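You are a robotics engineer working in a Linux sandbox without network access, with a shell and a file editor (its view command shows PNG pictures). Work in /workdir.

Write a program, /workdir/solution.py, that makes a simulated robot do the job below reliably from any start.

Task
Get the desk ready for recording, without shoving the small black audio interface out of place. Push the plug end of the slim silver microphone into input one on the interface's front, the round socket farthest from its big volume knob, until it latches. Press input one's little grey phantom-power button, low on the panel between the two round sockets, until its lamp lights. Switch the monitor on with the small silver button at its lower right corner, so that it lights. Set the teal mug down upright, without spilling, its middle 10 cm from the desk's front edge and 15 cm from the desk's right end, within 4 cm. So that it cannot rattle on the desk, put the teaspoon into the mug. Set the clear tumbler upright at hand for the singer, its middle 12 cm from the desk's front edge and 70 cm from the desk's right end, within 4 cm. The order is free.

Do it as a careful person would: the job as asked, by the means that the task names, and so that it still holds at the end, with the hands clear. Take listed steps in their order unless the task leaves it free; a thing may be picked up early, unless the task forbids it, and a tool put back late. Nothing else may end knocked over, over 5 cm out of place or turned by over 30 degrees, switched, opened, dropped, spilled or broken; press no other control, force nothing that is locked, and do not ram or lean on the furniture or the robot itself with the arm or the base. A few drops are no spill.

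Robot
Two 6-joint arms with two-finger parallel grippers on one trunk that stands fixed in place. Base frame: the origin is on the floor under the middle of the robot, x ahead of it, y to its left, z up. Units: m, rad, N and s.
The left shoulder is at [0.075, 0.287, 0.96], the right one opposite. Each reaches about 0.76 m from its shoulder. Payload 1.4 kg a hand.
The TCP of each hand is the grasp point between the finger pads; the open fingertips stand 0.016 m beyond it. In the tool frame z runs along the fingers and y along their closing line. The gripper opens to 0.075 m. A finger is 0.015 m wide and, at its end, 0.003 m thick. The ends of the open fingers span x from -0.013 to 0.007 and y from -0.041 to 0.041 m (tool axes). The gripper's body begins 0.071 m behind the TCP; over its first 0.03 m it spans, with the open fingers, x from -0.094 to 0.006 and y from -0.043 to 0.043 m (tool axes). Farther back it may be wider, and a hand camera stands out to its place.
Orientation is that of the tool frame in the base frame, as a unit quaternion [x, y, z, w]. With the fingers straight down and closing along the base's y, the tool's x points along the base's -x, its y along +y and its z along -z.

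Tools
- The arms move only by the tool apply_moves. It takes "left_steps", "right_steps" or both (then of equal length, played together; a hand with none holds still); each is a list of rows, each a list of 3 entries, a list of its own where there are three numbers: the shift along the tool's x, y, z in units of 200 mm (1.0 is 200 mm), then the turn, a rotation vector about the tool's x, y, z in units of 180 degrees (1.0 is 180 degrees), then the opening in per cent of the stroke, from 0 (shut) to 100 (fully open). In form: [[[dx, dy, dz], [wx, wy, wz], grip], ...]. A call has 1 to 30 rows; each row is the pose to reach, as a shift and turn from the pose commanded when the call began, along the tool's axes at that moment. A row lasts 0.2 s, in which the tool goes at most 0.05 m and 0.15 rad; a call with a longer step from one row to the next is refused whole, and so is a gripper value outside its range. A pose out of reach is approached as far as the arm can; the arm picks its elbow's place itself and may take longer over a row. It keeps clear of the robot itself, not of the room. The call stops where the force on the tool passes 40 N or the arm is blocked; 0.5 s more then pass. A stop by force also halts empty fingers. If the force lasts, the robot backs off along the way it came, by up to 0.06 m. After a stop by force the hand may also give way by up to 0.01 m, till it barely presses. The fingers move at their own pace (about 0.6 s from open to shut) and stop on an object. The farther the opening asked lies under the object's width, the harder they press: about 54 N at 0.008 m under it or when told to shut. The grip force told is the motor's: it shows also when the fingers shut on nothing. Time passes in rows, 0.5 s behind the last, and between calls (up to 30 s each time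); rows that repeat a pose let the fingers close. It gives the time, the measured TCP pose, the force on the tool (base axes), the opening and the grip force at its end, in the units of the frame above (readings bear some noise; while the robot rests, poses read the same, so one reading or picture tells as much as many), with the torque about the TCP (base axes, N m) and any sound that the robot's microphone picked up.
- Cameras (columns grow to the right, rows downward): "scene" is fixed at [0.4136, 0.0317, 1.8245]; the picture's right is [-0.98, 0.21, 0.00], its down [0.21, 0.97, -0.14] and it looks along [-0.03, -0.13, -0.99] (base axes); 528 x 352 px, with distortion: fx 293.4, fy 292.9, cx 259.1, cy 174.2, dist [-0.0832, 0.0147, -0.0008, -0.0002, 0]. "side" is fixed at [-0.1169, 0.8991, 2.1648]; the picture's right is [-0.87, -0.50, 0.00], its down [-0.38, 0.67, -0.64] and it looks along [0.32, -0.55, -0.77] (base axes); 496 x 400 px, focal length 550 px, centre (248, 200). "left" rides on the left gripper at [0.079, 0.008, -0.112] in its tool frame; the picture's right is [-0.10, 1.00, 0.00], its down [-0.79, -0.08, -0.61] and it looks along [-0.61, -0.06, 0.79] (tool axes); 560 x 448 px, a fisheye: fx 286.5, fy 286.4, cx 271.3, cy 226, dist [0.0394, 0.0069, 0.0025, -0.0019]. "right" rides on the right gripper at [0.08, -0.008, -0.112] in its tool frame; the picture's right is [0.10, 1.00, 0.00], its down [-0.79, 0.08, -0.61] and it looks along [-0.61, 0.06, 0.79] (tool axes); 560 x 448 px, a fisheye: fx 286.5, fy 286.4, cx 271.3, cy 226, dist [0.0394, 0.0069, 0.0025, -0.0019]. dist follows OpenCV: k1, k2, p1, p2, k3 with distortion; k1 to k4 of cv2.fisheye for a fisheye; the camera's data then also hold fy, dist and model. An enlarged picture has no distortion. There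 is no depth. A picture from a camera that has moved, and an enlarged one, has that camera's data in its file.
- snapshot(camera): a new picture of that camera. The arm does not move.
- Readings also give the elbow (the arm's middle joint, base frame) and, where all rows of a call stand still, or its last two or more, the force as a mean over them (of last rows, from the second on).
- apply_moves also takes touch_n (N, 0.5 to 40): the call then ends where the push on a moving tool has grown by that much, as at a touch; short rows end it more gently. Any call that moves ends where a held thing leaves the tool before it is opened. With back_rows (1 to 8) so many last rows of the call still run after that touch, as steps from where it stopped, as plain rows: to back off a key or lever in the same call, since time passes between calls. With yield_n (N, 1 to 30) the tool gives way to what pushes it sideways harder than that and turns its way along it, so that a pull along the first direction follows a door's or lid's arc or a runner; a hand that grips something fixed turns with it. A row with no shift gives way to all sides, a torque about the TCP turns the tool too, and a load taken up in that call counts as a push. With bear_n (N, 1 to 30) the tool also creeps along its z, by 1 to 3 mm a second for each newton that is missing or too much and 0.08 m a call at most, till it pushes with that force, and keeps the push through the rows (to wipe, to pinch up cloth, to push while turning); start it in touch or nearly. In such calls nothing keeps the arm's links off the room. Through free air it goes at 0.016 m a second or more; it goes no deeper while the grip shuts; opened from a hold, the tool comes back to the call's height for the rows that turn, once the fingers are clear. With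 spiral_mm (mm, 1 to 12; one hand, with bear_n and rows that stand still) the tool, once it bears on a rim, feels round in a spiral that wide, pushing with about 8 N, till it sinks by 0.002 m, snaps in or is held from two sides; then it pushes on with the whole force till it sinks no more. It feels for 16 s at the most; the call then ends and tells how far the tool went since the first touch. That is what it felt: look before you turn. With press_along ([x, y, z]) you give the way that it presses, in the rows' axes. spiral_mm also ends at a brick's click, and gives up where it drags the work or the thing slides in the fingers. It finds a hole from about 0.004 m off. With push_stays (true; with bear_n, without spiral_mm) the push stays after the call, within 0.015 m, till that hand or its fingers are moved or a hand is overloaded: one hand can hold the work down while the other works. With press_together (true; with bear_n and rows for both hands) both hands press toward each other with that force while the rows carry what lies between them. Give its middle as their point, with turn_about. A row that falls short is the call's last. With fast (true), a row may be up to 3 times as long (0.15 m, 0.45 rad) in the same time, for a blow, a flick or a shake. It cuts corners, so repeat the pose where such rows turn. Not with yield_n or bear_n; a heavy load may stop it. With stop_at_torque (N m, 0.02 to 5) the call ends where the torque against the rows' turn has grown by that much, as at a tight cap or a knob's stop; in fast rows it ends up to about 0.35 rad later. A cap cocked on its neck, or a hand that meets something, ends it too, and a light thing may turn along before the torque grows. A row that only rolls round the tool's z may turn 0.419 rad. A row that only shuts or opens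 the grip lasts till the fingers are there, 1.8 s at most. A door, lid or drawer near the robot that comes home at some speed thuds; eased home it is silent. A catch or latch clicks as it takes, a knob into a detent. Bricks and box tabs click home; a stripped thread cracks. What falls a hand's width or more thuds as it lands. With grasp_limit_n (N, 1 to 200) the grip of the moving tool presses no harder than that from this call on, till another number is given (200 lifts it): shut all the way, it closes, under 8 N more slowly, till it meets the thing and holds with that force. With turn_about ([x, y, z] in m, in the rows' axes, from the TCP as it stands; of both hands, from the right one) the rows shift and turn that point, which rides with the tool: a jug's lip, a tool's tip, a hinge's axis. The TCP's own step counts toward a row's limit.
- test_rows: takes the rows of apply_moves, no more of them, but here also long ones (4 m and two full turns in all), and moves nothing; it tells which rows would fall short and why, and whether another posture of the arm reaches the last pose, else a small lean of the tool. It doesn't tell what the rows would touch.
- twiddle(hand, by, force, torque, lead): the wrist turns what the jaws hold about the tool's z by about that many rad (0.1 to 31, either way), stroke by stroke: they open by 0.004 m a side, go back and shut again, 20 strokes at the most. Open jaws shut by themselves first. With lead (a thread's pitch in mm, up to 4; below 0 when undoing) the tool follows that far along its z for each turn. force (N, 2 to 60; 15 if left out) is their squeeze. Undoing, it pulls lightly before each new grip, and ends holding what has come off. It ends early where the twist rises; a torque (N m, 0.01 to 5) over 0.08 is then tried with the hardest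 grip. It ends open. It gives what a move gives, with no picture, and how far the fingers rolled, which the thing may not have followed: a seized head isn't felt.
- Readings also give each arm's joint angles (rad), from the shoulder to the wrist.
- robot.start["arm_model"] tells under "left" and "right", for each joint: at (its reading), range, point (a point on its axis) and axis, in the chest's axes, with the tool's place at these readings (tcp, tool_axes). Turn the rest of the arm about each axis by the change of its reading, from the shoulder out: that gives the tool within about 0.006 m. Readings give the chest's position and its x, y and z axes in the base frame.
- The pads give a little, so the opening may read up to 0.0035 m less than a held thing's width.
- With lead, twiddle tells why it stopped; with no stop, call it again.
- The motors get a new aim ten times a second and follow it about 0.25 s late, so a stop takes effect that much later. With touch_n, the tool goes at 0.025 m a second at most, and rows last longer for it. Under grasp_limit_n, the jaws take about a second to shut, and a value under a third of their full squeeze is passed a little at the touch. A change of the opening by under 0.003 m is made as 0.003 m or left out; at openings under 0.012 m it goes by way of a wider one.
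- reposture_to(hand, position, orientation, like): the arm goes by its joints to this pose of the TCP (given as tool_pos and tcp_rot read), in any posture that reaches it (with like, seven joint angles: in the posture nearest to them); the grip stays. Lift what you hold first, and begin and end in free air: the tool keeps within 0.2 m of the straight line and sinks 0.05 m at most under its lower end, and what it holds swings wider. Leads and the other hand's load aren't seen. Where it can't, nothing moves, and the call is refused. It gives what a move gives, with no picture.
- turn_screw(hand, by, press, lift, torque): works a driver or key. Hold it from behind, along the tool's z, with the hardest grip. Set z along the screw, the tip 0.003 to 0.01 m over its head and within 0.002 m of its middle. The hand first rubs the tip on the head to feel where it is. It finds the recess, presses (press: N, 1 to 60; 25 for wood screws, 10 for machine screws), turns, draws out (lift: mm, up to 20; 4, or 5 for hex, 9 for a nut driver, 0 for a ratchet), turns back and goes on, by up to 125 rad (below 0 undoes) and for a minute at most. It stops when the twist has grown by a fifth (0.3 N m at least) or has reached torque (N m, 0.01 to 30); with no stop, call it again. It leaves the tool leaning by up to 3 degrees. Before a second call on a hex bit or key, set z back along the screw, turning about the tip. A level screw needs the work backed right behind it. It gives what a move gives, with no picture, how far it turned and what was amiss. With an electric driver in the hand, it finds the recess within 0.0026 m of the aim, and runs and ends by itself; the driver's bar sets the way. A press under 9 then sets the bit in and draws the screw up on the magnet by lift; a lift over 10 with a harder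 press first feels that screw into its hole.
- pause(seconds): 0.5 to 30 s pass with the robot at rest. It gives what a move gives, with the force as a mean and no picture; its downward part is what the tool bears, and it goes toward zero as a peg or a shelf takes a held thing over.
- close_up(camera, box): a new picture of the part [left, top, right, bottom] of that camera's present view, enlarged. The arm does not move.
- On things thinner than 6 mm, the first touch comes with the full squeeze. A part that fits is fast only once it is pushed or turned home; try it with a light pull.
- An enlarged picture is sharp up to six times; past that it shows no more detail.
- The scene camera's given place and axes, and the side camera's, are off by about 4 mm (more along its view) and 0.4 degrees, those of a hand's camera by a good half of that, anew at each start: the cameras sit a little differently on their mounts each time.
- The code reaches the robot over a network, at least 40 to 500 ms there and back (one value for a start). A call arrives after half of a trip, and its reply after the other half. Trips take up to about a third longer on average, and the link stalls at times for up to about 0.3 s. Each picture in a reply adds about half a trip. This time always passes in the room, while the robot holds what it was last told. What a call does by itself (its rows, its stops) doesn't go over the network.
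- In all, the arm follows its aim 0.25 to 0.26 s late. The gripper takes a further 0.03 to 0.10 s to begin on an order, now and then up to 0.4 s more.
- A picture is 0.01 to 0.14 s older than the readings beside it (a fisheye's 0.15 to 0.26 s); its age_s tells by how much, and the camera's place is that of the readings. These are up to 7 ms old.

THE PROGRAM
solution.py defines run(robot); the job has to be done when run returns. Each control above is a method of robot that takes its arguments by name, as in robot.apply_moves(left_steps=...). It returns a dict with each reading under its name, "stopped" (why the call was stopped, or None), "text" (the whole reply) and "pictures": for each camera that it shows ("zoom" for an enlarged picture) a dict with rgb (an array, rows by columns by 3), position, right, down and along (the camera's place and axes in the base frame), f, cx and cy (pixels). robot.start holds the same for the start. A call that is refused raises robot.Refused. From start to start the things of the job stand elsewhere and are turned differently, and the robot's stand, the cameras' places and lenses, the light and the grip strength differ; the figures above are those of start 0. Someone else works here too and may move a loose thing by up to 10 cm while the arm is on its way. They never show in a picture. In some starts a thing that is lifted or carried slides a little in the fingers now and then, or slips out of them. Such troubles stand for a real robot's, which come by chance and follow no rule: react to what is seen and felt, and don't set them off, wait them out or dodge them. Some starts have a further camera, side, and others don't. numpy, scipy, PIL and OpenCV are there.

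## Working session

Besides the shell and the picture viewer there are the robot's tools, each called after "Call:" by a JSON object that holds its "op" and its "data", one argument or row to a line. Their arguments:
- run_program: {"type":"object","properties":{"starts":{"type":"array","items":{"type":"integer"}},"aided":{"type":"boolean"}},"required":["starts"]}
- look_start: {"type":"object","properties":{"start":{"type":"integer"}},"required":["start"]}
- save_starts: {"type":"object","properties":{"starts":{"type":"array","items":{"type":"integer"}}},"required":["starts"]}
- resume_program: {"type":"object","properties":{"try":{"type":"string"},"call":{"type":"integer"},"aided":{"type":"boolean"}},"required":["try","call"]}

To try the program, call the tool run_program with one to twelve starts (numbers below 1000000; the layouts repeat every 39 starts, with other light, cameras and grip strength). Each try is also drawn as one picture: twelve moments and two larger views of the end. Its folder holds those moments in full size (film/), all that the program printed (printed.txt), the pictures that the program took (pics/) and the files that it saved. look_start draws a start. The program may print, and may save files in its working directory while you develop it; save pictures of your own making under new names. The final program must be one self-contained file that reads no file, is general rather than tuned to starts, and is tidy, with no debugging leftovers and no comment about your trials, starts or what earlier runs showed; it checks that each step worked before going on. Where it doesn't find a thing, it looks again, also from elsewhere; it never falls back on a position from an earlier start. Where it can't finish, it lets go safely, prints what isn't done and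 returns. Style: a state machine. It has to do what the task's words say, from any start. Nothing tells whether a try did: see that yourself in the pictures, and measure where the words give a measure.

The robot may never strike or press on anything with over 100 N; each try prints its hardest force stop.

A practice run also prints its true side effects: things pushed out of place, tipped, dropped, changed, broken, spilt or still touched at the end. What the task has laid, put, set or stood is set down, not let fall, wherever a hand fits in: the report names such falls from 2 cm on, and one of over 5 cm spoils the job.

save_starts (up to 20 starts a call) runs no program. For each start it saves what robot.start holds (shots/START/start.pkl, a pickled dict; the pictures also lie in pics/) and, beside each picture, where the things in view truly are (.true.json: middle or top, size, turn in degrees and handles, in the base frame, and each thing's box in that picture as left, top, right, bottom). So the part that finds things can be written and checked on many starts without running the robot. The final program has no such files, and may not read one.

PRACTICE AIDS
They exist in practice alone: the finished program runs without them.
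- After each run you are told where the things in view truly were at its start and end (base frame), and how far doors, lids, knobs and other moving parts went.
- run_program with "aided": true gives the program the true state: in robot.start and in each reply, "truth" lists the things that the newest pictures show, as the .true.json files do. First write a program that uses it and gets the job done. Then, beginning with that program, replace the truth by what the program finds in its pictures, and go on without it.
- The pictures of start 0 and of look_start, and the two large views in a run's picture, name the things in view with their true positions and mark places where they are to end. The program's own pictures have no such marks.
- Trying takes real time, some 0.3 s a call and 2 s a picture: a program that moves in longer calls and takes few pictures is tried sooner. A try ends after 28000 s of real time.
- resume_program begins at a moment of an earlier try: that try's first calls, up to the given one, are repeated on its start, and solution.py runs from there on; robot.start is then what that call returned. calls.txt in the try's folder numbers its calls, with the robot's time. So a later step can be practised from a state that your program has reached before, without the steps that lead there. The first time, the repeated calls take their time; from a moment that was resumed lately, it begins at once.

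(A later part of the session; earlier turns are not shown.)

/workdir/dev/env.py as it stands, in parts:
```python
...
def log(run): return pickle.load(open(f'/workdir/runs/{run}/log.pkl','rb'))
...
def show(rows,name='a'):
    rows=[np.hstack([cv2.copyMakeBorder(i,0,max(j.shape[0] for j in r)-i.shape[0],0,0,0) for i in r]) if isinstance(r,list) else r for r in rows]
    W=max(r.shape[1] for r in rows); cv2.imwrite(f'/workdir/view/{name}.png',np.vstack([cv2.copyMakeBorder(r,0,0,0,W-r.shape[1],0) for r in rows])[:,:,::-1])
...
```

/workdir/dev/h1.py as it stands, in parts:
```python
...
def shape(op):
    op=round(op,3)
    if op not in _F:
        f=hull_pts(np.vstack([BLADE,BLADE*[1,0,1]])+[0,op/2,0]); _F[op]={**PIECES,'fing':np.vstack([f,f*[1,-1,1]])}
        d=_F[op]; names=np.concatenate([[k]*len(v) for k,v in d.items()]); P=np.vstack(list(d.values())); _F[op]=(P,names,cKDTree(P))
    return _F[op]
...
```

```bash
cd /workdir; cat src/30_faces.py
```

```text
# ---------------------------------------------------------------- flat faces with controls
# A face's axes: x to the right, y up, z out of it. Its marks are given in millimetres.

GRAIN = 5.0                                       # pixels a millimetre in a mark's stamp


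def lattice(half_width, half_height, grain):
    """Millimetre coordinates of a patch's pixels, top row first."""
    x, y = (np.arange(-round(h * grain), round(h * grain) + 1) / grain for h in (half_width, half_height))
    return np.meshgrid(x, -y)


def flattened(picture, plane, half_width, half_height, grain, layer=None):
    """What the picture shows on a plane's x-y axes, and where it shows anything."""
    x, y = lattice(half_width, half_height, grain)
    pixels = picture.pixel(plane(np.stack([x, y, 0 * x], -1) / 1000))
    return picture.sample(pixels, layer), picture.holds(pixels)


def best_match(image, stamp):
    """Score of a stamp's best place in an image, and that place (right, up) from the middle."""
    scores = cv2.matchTemplate(image, stamp, cv2.TM_CCOEFF_NORMED)
    _, score, _, (col, row) = cv2.minMaxLoc(scores)
    if not (0 < row < scores.shape[0] - 1 and 0 < col < scores.shape[1] - 1):
        return 0.0, np.zeros(2)
    across, down = scores[row, col - 1:col + 2], scores[row - 1:row + 2, col]
    fine = [0.5 * (s[0] - s[2]) / min(s[0] - 2 * s[1] + s[2], -1e-6) for s in (across, down)]
    return score, (np.array([col, row]) + fine - (np.array(scores.shape[::-1]) - 1) / 2) * [1, -1]


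def lettering(text, width, height):
    ink = cv2.putText(np.zeros((90, 500), np.uint8), text, (10, 60), cv2.FONT_HERSHEY_SIMPLEX, 1.5, 255, 7)
    left, top, w, h = cv2.boundingRect(ink)
    x, y = lattice(width / 2 + 1, height / 2 + 1, GRAIN)
    cols, rows = left + (w - 1) * (0.5 + x / width), top + (h - 1) * (0.5 - y / height)
    soft = cv2.GaussianBlur(ink.astype(np.float32) / 255, (0, 0), 3.0)
    return cv2.remap(soft, cols.astype(np.float32), rows.astype(np.float32), cv2.INTER_LINEAR)


def drawn(half_width, half_height, shade, grain=GRAIN):
    """A stamp from a function of x and y."""
    shape = lattice(half_width, half_height, grain)[0].shape
    x, y = ((np.arange(3 * n) - (3 * n - 1) / 2) / (3 * grain) for n in shape[::-1])
    fine = cv2.GaussianBlur(shade(*np.meshgrid(x, -y)).astype(np.float32), (0, 0), 3.0)
    return cv2.resize(fine, shape[::-1], interpolation=cv2.INTER_AREA)


def block(x, y, width, height):
    return (np.abs(x) < width / 2) & (np.abs(y) < height / 2)


class Face:
    """Finds a flat face by its marks. Subclasses give name, marks, enough (of them), middle, sketch and ink."""

    SKETCH_GRAIN = 1.5

    def roughly(self, picture, guess, reach, scales, spins):
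        """Slide, spin and scale the face's sketch over the picture; the likeliest poses, best first."""
        grain, middle = self.SKETCH_GRAIN, np.array(self.middle) / 1000
        half = np.array(self.sketch.shape[::-1]) / 2 / grain + reach
        flat, seen = flattened(picture, guess.shifted(guess.R @ middle), *half, grain)
        ink = cv2.GaussianBlur(self.ink(flat).astype(np.float32) * seen, (0, 0), 1.2)
        ink += 4 * (np.indices(ink.shape).sum(0) % 2)          # keeps blank parts from matching anything
        centre, trials = (np.array(ink.shape[::-1]) - 1) / 2, []
        for spin, scale in product(spins, scales):
            warp = cv2.getRotationMatrix2D(tuple(centre), -spin / DEGREE, 1 / scale)
            warped = cv2.warpAffine(ink, warp, ink.shape[::-1], borderMode=cv2.BORDER_REFLECT)
            score, place = best_match(warped, self.sketch)
            trials.append((score, spin, scale, *place))
        for _, spin, scale, right, up in sorted(trials, reverse=True)[:6]:
            R = guess.R @ turn(EZ * spin)
            apparent = guess(middle) + R @ [right, up, 0] * scale / grain / 1000
            yield Pose(picture.pose.p + (apparent - picture.pose.p) / scale - R @ middle, R)

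    def sightings(self, picture, pose, reach):
        """The marks that the picture shows near where they should be, with their pixels."""
        grey = np.sqrt(picture.rgb.min(2).astype(np.float32))
        found = {}
        for name, (place, stamp) in self.marks.items():
            plane = Pose(pose(np.array(place) / 1000), pose.R)
            half = (np.array(stamp.shape[::-1]) - 1) / 2 / GRAIN + reach
            patch, seen = flattened(picture, plane, *half, GRAIN, grey)
            score, offset = best_match(patch, stamp)
            if score > 0.62 and seen.mean() > 0.9 and patch.std() > 0.4:
                found[name] = picture.pixel(plane(np.r_[offset / GRAIN / 1000, 0]))
        return found

    def exactly(self, picture, pose, axes, play):
        """Refine a pose that is good to a few millimetres; None if the marks do not bear it out."""
        for reach in (4.0, 2.0, 1.2):
            found = self.sightings(picture, pose, reach)
            if len(found) < self.enough:
                return None
            places = np.array([self.marks[name][0] for name in found]) / 1000
            pixels = np.array(list(found.values()))
            per_mm = picture.focal[0] / np.linalg.norm(pose.p - picture.pose.p) / 1000

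            def misses(change):
                moved = pose.nudged(change)
                off = (picture.pixel(moved(places)) - pixels) / max(0.1 * per_mm, 0.3)
                return np.r_[(off / (1 + off ** 2) ** 0.25).ravel(), turn_of(moved.R @ axes.T) / play]

            change = least_squares(misses, np.zeros(6), x_scale=[1e-3] * 3 + [0.02] * 3).x
            good = np.linalg.norm(misses(change)[:-3].reshape(-1, 2), axis=1) < 2
            pose = pose.nudged(change)
        return pose if good.sum() >= self.enough and np.ptp(places[good, 0]) > 0.03 else None

    def find(self, picture, guess, reach=25, spread=0.15, play=0.05):
        """The face's pose; the guess may be off by reach (mm), spread (of its distance) and play (rad)."""
        scales = np.exp(np.linspace(-spread, spread, 2 * int(np.ceil(spread / 0.07)) + 1))
        steps = round((0.1 + 1.4 * play) / (3 * DEGREE))
        for rough in self.roughly(picture, guess, reach, scales, np.arange(-steps, steps + 1) * 3 * DEGREE):
            pose = self.exactly(picture, rough, guess.R, play)
            if pose is not None:
                return pose
        raise OutOfSight(self.name)


class Panel(Face):
    """The interface's front. The origin is the middle of socket one."""

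    name = "the interface's panel"
    middle, extent, enough = (40, 0, 0), 0.055, 4
    button = np.array([0.0210, -0.0093, 0.0024])
    rim = np.array([0.0, 0.0, 0.0011])

    def __init__(self):
        self.marks = {"maker": ((83.78, -13.73, 0), lettering("Ampelvo", 18.0, 4.0)),
                      "mix": ((82.83, -4.28, 0), lettering("MIX", 6.6, 2.6))}
        for number, a in ((1, 0.0), (2, 43.0)):
            self.marks.update({
                f"mic {number}": ((a - 7.44, -16.32, 0), lettering("MIC", 7.1, 2.7)),
                f"line {number}": ((a + 4.86, -16.35, 0), lettering(f"LINE {number}", 11.2, 2.7)),
                f"volts {number}": ((a + 19.72, -16.39, 0), lettering("48V", 6.7, 2.7)),
                f"gain {number}": ((a + 19.83, 17.03, 0), lettering("GAIN", 8.0, 2.6)),
                f"button {number}": ((a + 21.04, -9.33, 2.4), drawn(5.5, 4, lambda x, y: block(x, y, 8, 5))),
                f"tab {number}": ((a + 0.08, 16.28, 5.7), drawn(6, 5, lambda x, y: block(x, y, 8.6, 7))),
                f"socket {number}": ((a, 3.0, 1.1), drawn(10, 7, lambda x, y: np.hypot(x, y + 3) > 8.8))})
        self.sketch = drawn(60, 21, self.print_at, self.SKETCH_GRAIN)

    def print_at(self, x, y):
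        flat = [(place, np.array(stamp.shape[::-1]) / GRAIN - 2.5) for place, stamp in self.marks.values()
                if place[2] == 0 or place[2] == 1000 * self.button[2]]
        return sum(block(x + self.middle[0] - place[0], y - place[1], *size) for place, size in flat)

    @staticmethod
    def ink(flat):
        return cv2.morphologyEx(flat.min(2), cv2.MORPH_TOPHAT, np.ones((11, 11), np.uint8))


class Bezel(Face):
    """The right end of the monitor's pale lower rim. The origin is the foot of its button."""

    name = "the monitor's button"
    middle, extent, enough = (5, 0, 0), 0.042, 3
    button = np.array([0.0, 0.0, 0.0028])
    lamp = np.array([-0.0233, -0.0008, 0.0])
    curl = -11 * DEGREE                           # the screen is curved, so its end faces inward

    def __init__(self):
        self.marks = {"button": ((0, 0, 1.7), drawn(7.5, 5, lambda x, y: ~block(x, y, 10.4, 6.8))),
                      "lamp": ((-23.3, -0.8, 0), drawn(3.5, 3.5, lambda x, y: np.hypot(x, y) > 1.5)),
                      "lit lamp": ((-23.3, -0.8, 0), drawn(3.5, 3.5, lambda x, y: np.hypot(x, y) < 1.5)),
                      "upper corner": ((41.76, 5.9, 0), drawn(2, 2, lambda x, y: (x < 0) & (y < 0))),
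                      "lower corner": ((41.76, -6.1, 0), drawn(2, 2, lambda x, y: (x < 0) & (y > 0)))}
        self.sketch = drawn(44, 12, self.shade_at, self.SKETCH_GRAIN)

    def shade_at(self, x, y):
        x = x + self.middle[0]
        return ((x < 42) & (np.abs(y) < 6)) - 0.8 * block(x, y, 11, 7) - 0.8 * (np.hypot(x + 23, y + 1) < 1.5)

    @staticmethod
    def ink(flat):
        return flat.min(2)

    def find(self, picture, guess, *doubts):
        """Its few marks give the place well but the turn poorly, so it keeps the turn of the guess."""
        return Pose(super().find(picture, guess, *doubts).p, guess.R)

    def lit(self, picture, pose):
        """Whether the lamp is lit. When off, it is a dot much darker than the rim on both sides of it."""
        green = flattened(picture, pose.shifted(pose.R @ self.lamp), 6.0, 3.0, GRAIN)[0][..., 1]
        green, step = cv2.blur(green, (5, 5)).astype(float), round(3 * GRAIN)
        darker = np.minimum(green[:, :-2 * step], green[:, 2 * step:]) - green[:, step:-step]
        note("lamp", darker.max(), np.percentile(green, 70))
        return bool(darker.max() < 0.3 * np.percentile(green, 70))


PANEL, BEZEL = Panel(), Bezel()
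```

```bash
cd /workdir; cat > /tmp/t42.py <<'E'
exec(open('/workdir/dev/env.py').read())
import re
run=sys.argv[1]
L=log(run)
ims=[]
ids=[int(re.match(r'#(\d+)',l).group(1)) for l in open(f'/workdir/runs/{run}/notes.txt') if 'wide' in l]
print(ids)
for i in ids[:8]:
    for j in (i-1,i,i+1):
        pass
    n,k,r=L[i-1]
    print(i,n,k.get('camera'))
    im=list(r['pictures'].values())[0]['rgb']; s=480/im.shape[1]; ims.append(cv2.resize(im,None,fx=s,fy=s,interpolation=cv2.INTER_AREA))
show([ims[0::2],ims[1::2]])
E
python3 /tmp/t42.py 054_start0
```

```text
[251, 252, 262, 263, 273, 274, 283, 284, 310, 311, 319, 320]
251 apply_moves NoneTraceback (most recent call last):
  File "/tmp/t42.py", line 13, in <module>
    im=list(r['pictures'].values())[0]['rgb']; s=480/im.shape[1]; ims.append(cv2.resize(im,None,fx=s,fy=s,interpolation=cv2.INTER_AREA))
            ~^^^^^^^^^^^^
KeyError: 'pictures'
```

View /workdir/view/a.png

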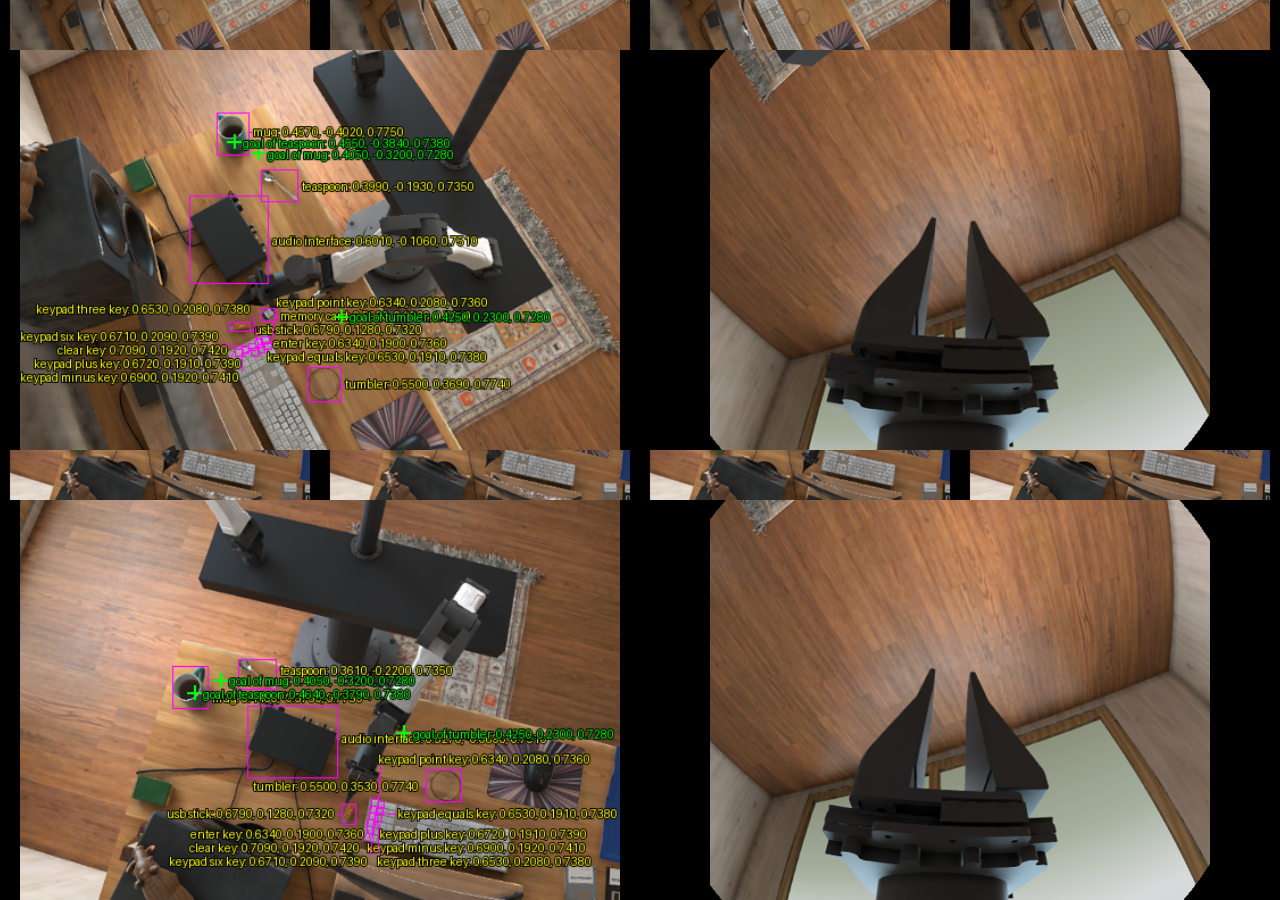

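```bash
cd /workdir; sed -i 's/n,k,r=L\[i-1\]/n,k,r=L[i]/' /tmp/t42.py; python3 /tmp/t42.py 054_start0
```

```text
[251, 252, 262, 263, 273, 274, 283, 284, 310, 311, 319, 320]
251 close_up left
252 close_up side
262 close_up left
263 close_up side
273 close_up left
274 close_up side
283 close_up left
284 close_up side
```

View /workdir/view/a.png

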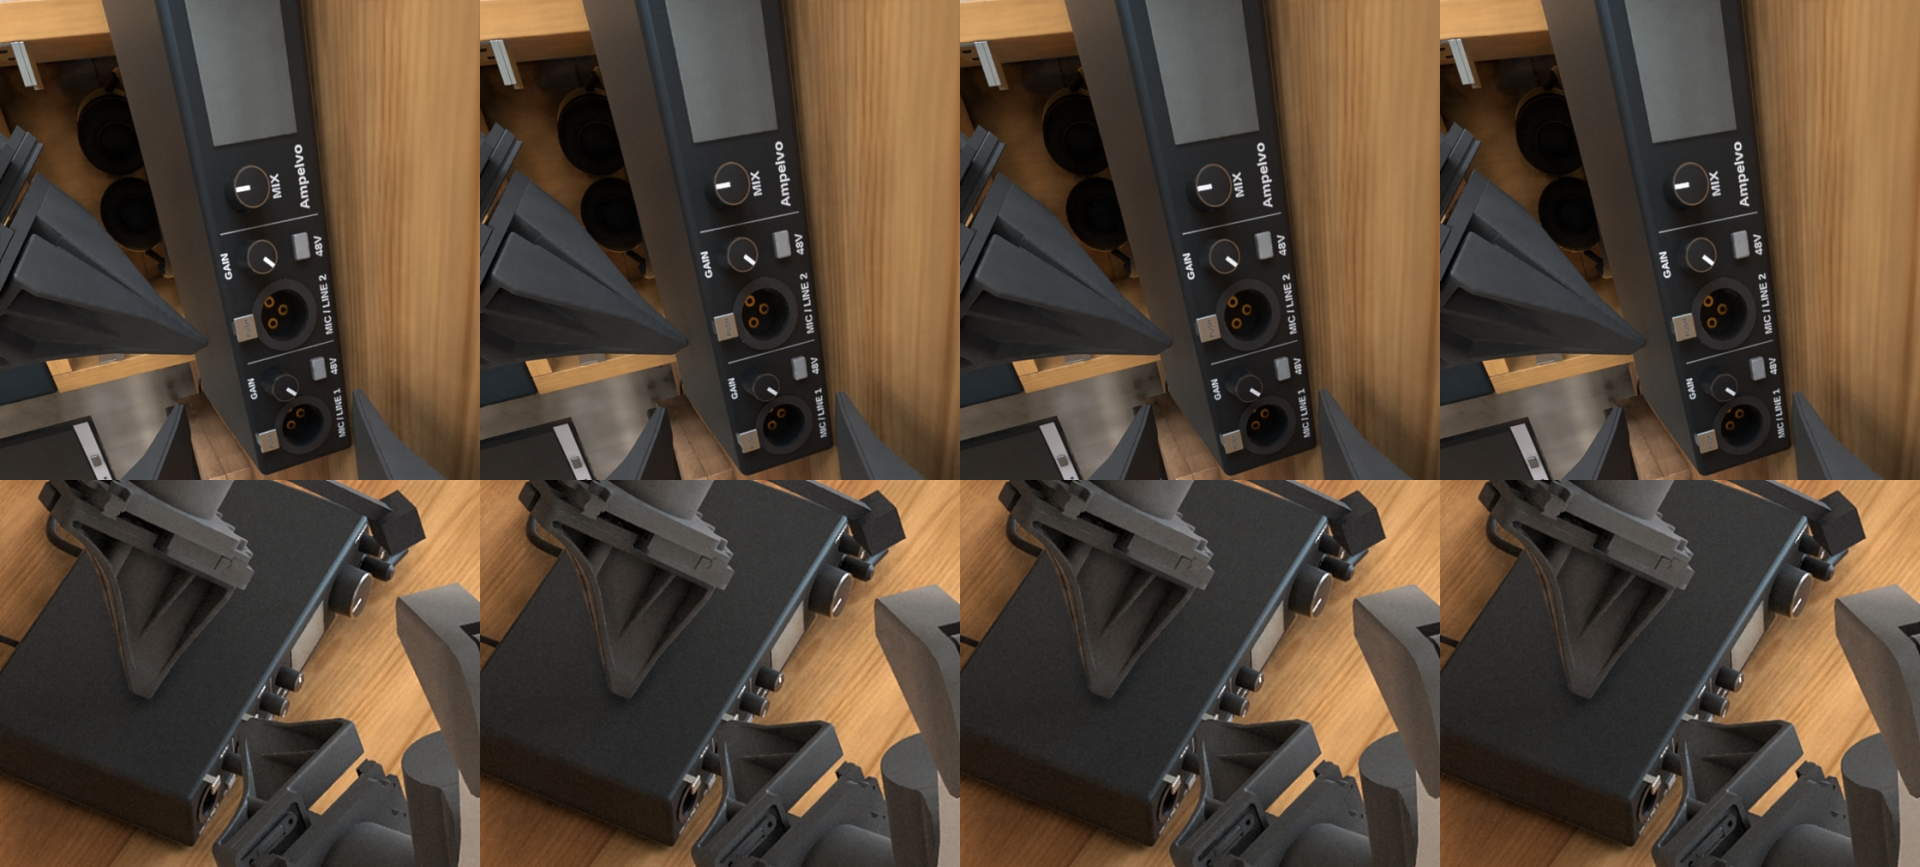

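```bash
cd /workdir; for d in runs/054_*; do echo $d; grep -E "trial M" $d/notes.txt | sed -E 's/#[0-9]+ t[0-9]+ trial M //' | awk '{printf "%s | ", $0} NR%4==0 {print ""}' | sed -E 's/ k[0-9.]+//g; s/([0-9]) 1 (ok|MISS)/\2/g'; done | cut -c1-200
```

```text
runs/054_start0
ok -0.6c 36.0 [-0.544 -0.4 ] | ok -1.3c 36.3 [0.117 0.197] | ok -2.2c 35.9 [-0.3 2.9] | ok 1.9 -1.4 37.4 [-1.  2.4] | 
MISS -1.9c 35.7 [-0.055 0.49 ] | ok -1.4c 35.5 [0.299 0.131] | ok -1.7c 35.0 [-0.2 3.8] | ok 0.7 -1.4c 35.9 [-0.9 2.1] | 
ok -1.7c 35.4 [-0.617 0.892] | ok -1.4c 35.1 [-0.141 0.868] | MISS -1.3 36.1 [0.4 3.2] | ok 0.8 -2.1c 35.8 [-1.  2.2] | 
ok -1.4c 35.0 [-0.902 0.7 ] | ok -1.5c 34.5 [0.086 1.309] | ok -1.6c 36.6 [-0.199 0.027] | ok 0.4 -2.0c 35.5 [-1.016 0.143] | 
ok -1.5c 34.3 [-0.322 -0.241] | ok -2.2c 35.3 [0. 2.5] | ok -1.8c 35.9 [-1.475 0.941] | ok 0.8 -1.2c 36.1 [-0.882 1.056] | 
ok -1.9c 36.3 [-0.516 0.381] | MISS -1.9c 36.8 [-1.105 0.58 ] | ok -1.4c 36.8 [-0.4 2.1] | ok 2.2 -0.9c 36.1 [-0.6 3.9] | 
ok -1.5c 35.4 [-0.1 2. ] | ok -1.6c 35.1 [-0.584 -0.596] | MISS -2.0cc 34.8 [-0.1 1.9] | ok 1.6 -2.3c 34.3 [-0.8 2.6] | 
ok -2.4cc 35.2 [-0.1 1.6] | ok -1.5c 35.4 [0.326 1.029] | ok -1.7c 34.4 [0.338 1.05 ] | MISS 1.5 -2.0cc 36.6 [0.3 2.3] | 
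runs/054_start24
ok -0.6c 35.2 [-0.3 2. ] | ok -0.7c 34.9 [-0.428 0.474] | ok -1.4c 34.6 [-0.427 1.436] | ok 0.8 -0.8c 35.7 [-1.013 -0.353] | 
ok -0.9c 36.3 [-0.362 0.041] | ok -1.1c 35.7 [-0.664 0.095] | ok -1.2c 35.3 [-0.36  0.588] | ok 1.4 -1.4c 35.5 [-0.887 1.239] | 
ok -1.3cc 35.3 [0.139 1.029] | ok -0.9c 35.1 [-0.609 0.374] | ok -1.4c 35.8 [-0.4 3. ] | ok 1.5 -1.4c 35.0 [-1.252 1.399] | 
ok -1.4cc 35.4 [-0.663 1.222] | ok -1.3cc 35.8 [-0.604 0.97 ] | MISS -1.7cc 36.1 [-0.723 1.337] | ok 1.0 -1.5c 35.3 [-0.5 2.2] | 
ok -1.1c 35.3 [-0.71  0.781] | ok -1.4cc 35.8 [-0.287 0.48 ] | ok -1.3c 34.8 [-0.  2.5] | ok 0.7 -1.2c 34.7 [-1.065 0.368] | 
ok -1.2c 35.2 [-0.651 0.254] | ok -1.7c 33.9 [-0.314 0.506] | ok -1.1c 35.1 [-0.2 1.7] | ok 1.7 -1.5c 35.0 [-0.4 2.4] | 
ok -1.7c 34.3 [-0.107 0.655] | ok -1.4c 34.7 [-1.305 0.362] | ok -1.2c 35.9 [-0.6 2. ] | MISS 1.0 -1.5c 35.6 [-0.478 1.408] | 
ok -1.1c 34.8 [-0.257 0.292] | ok -1.4c 35.0 [-0.177 0.634] | ok -1.6c 35.0 [-0.4 2. ] | ok 1.6 -1.1c 35.8 [-0.626 1.195] | 
runs/054_start27
ok -0.8c 34.2 [-0.17 -0.371] | ok -0.9c 36.7 [-0.568 -0.284] | MISS -1.6cc 34.6 [-0.916 0.828] | MISS 0.7 -1.4cc 36.0 [-1.111 0.821] | 
ok -1.1c 35.4 [-0.769 0.981] | ok -1.4c 34.0 [-1.124 0.422] | MISS -2.1cc 34.9 [-0.6 2.2] | MISS 0.9 -1.8c 35.4 [-0.  2.2] | 
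ok -1.6c 34.8 [-0.551 0.04 ] | ok -1.6c 34.4 [-0.914 0.59 ] | ok -1.4 35.3 [-0.2 3.3] | ok 0.2 -1.3c 36.3 [-0.428 0.104] | 
ok -1.8c 36.1 [-0.989 1.062] | ok -1.7c 35.3 [0.758 1.343] | ok -2.2c 34.7 [-0.2 1.9] | ok 1.0 -1.0c 34.7 [-0.282 -0.743] | 
ok -2.1c 35.2 [-1.084 0.746] | ok -1.5c 35.7 [0.6 1.9] | MISS -1.9cc 36.1 [-0.7 1.7] | ok 1.6 -1.7c 35.3 [-1.018 1.035] | 
ok -1.6c 35.9 [-1.214 0.762] | ok -2.3c 36.4 [-0.7 2. ] | ok -1.5c 35.1 [0. 3.3] | ok 1.2 -1.8c 35.3 [-0.4 2.6] | 
ok -1.7c 35.5 [-1.009 0.286] | ok -1.5c 35.6 [-0.182 -0.494] | ok -1.3c 36.3 [-1.3 2.3] | ok 0.9 -1.8c 35.8 [-0.7 1.7] | 
MISS -1.7c 35.4 [-1.243 -0.324] | ok -1.7c 34.4 [-0.745 0.686] | ok -1.5c 35.1 [-0.  3.2] | ok 1.1 -1.5c 35.0 [-1.403 0.779] | 
runs/054_start36
runs/054_start4
ok -1.0c 34.7 [-0.06 0.04] | ok -2.2c 34.3 [-0.307 1.044] | MISS -1.7cc 35.8 [-0.6 3.8] | ok 1.5 -2.6c 34.6 [-1.5 3.6] | 
ok -1.9c 35.3 [-0.993 0.631] | ok -1.6 35.2 [-0.8 2.1] | ok -1.6 35.6 [-1.3 4.1] | ok 1.3 -2.3c 36.7 [-1.2 3.7] | 
ok -1.7c 35.7 [-0.9 1.5] | ok -2.3c 35.7 [-1.6 0.7] | MISS -2.1c 34.2 [-0.7 2.2] | MISS 1.5 -2.3cc 35.3 [-0.5 3. ] | 
ok -1.4c 35.6 [-0.82  0.213] | ok -2.0cc 35.4 [-1.381 1.424] | MISS -1.9c 35.6 [-1.4 3.9] | ok 1.4 -2.0c 35.9 [-1.  2.9] | 
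ok -1.7 35.0 [-1.1 3. ] | ok -2.4c 34.8 [-1.068 -0.552] | ok -1.9 35.2 [-1.5 3.2] | ok 1.7 -2.4c 36.6 [-1.1 4.6] | 
ok -1.8c 36.0 [-0.819 0.445] | ok -2.2 35.9 [-1.4 4.8] | ok -2.0c 35.0 [-1.6 3.6] | ok 1.0 -2.0cc 34.5 [-2.  1.7] | 
ok -2.8c 34.0 [-0.464 0.313] | ok -2.1c 35.7 [-0.665 0.21 ] | ok -2.1 36.1 [-0.9 4.3] | ok 1.1 -2.7c 36.4 [-1.  3.2] | 
ok -2.1c 35.1 [-0.5 2.3] | ok -1.7c 35.3 [-1.185 1.069] | ok -1.9 35.4 [-1.  3.9] | ok 0.9 -2.3c 35.3 [-0.6 3.4] | 
runs/054_start6
ok -1.6c 36.1 [-2.1 1.7] | MISS -2.9c 34.3 [-1.  4.4] | ok -1.7 36.2 [-0.6 2.5] | ok 1.2 -2.4c 35.5 [-2.  3.6] | 
ok -1.8c 36.2 [-0.8 1.7] | MISS -2.1 35.2 [-0.7 3.3] | ok -2.8c 34.9 [-0.4 4.4] | MISS 1.2 -1.7 36.4 [-0.9 3.3] | 
ok -1.7 35.2 [-1.2 2.3] | MISS -1.4 34.8 [-1.  1.7] | ok -2.7c 35.6 [-0.4 6.7] | ok 1.1 -3.2c 34.7 [-0.6 6.4] | 
MISS -2.0cc 35.4 [-1.6 1.9] | ok -2.6c 35.6 [-0.4 4.4] | ok -2.7c 35.5 [-1.  3.5] | ok 1.2 -1.9c 35.6 [-1.8 2.3] | 
ok -2.1c 35.3 [-1.346 1.081] | MISS -1.5 35.8 [-0.7 3.4] | MISS -3.0cc 35.3 [-0.9 3.8] | ok 1.1 -1.9c 34.1 [-0.425 0.378] | 
ok -2.0 36.0 [-0.4 1.6] | ok -2.9c 34.3 [-0.878 1.476] | ok -2.1cc 34.9 [-1.4 3.1] | ok 0.7 -2.5c 34.9 [-0.3 2. ] | 
ok -1.6c 34.3 [-1.192 1.138] | MISS -2.5c 35.7 [-1.2 2.8] | MISS -2.3cc 35.7 [-2.  5.7] | MISS 0.7 -2.0 35.4 [-0.6 4.4] | 
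MISS -2.4c 36.2 [-0.9 2.3] | ok -2.4c 35.5 [-1.9 1.9] | ok -2.1 34.7 [-0.6 4.1] | ok 1.3 -2.8c 36.7 [-1.  3.8] | 
```

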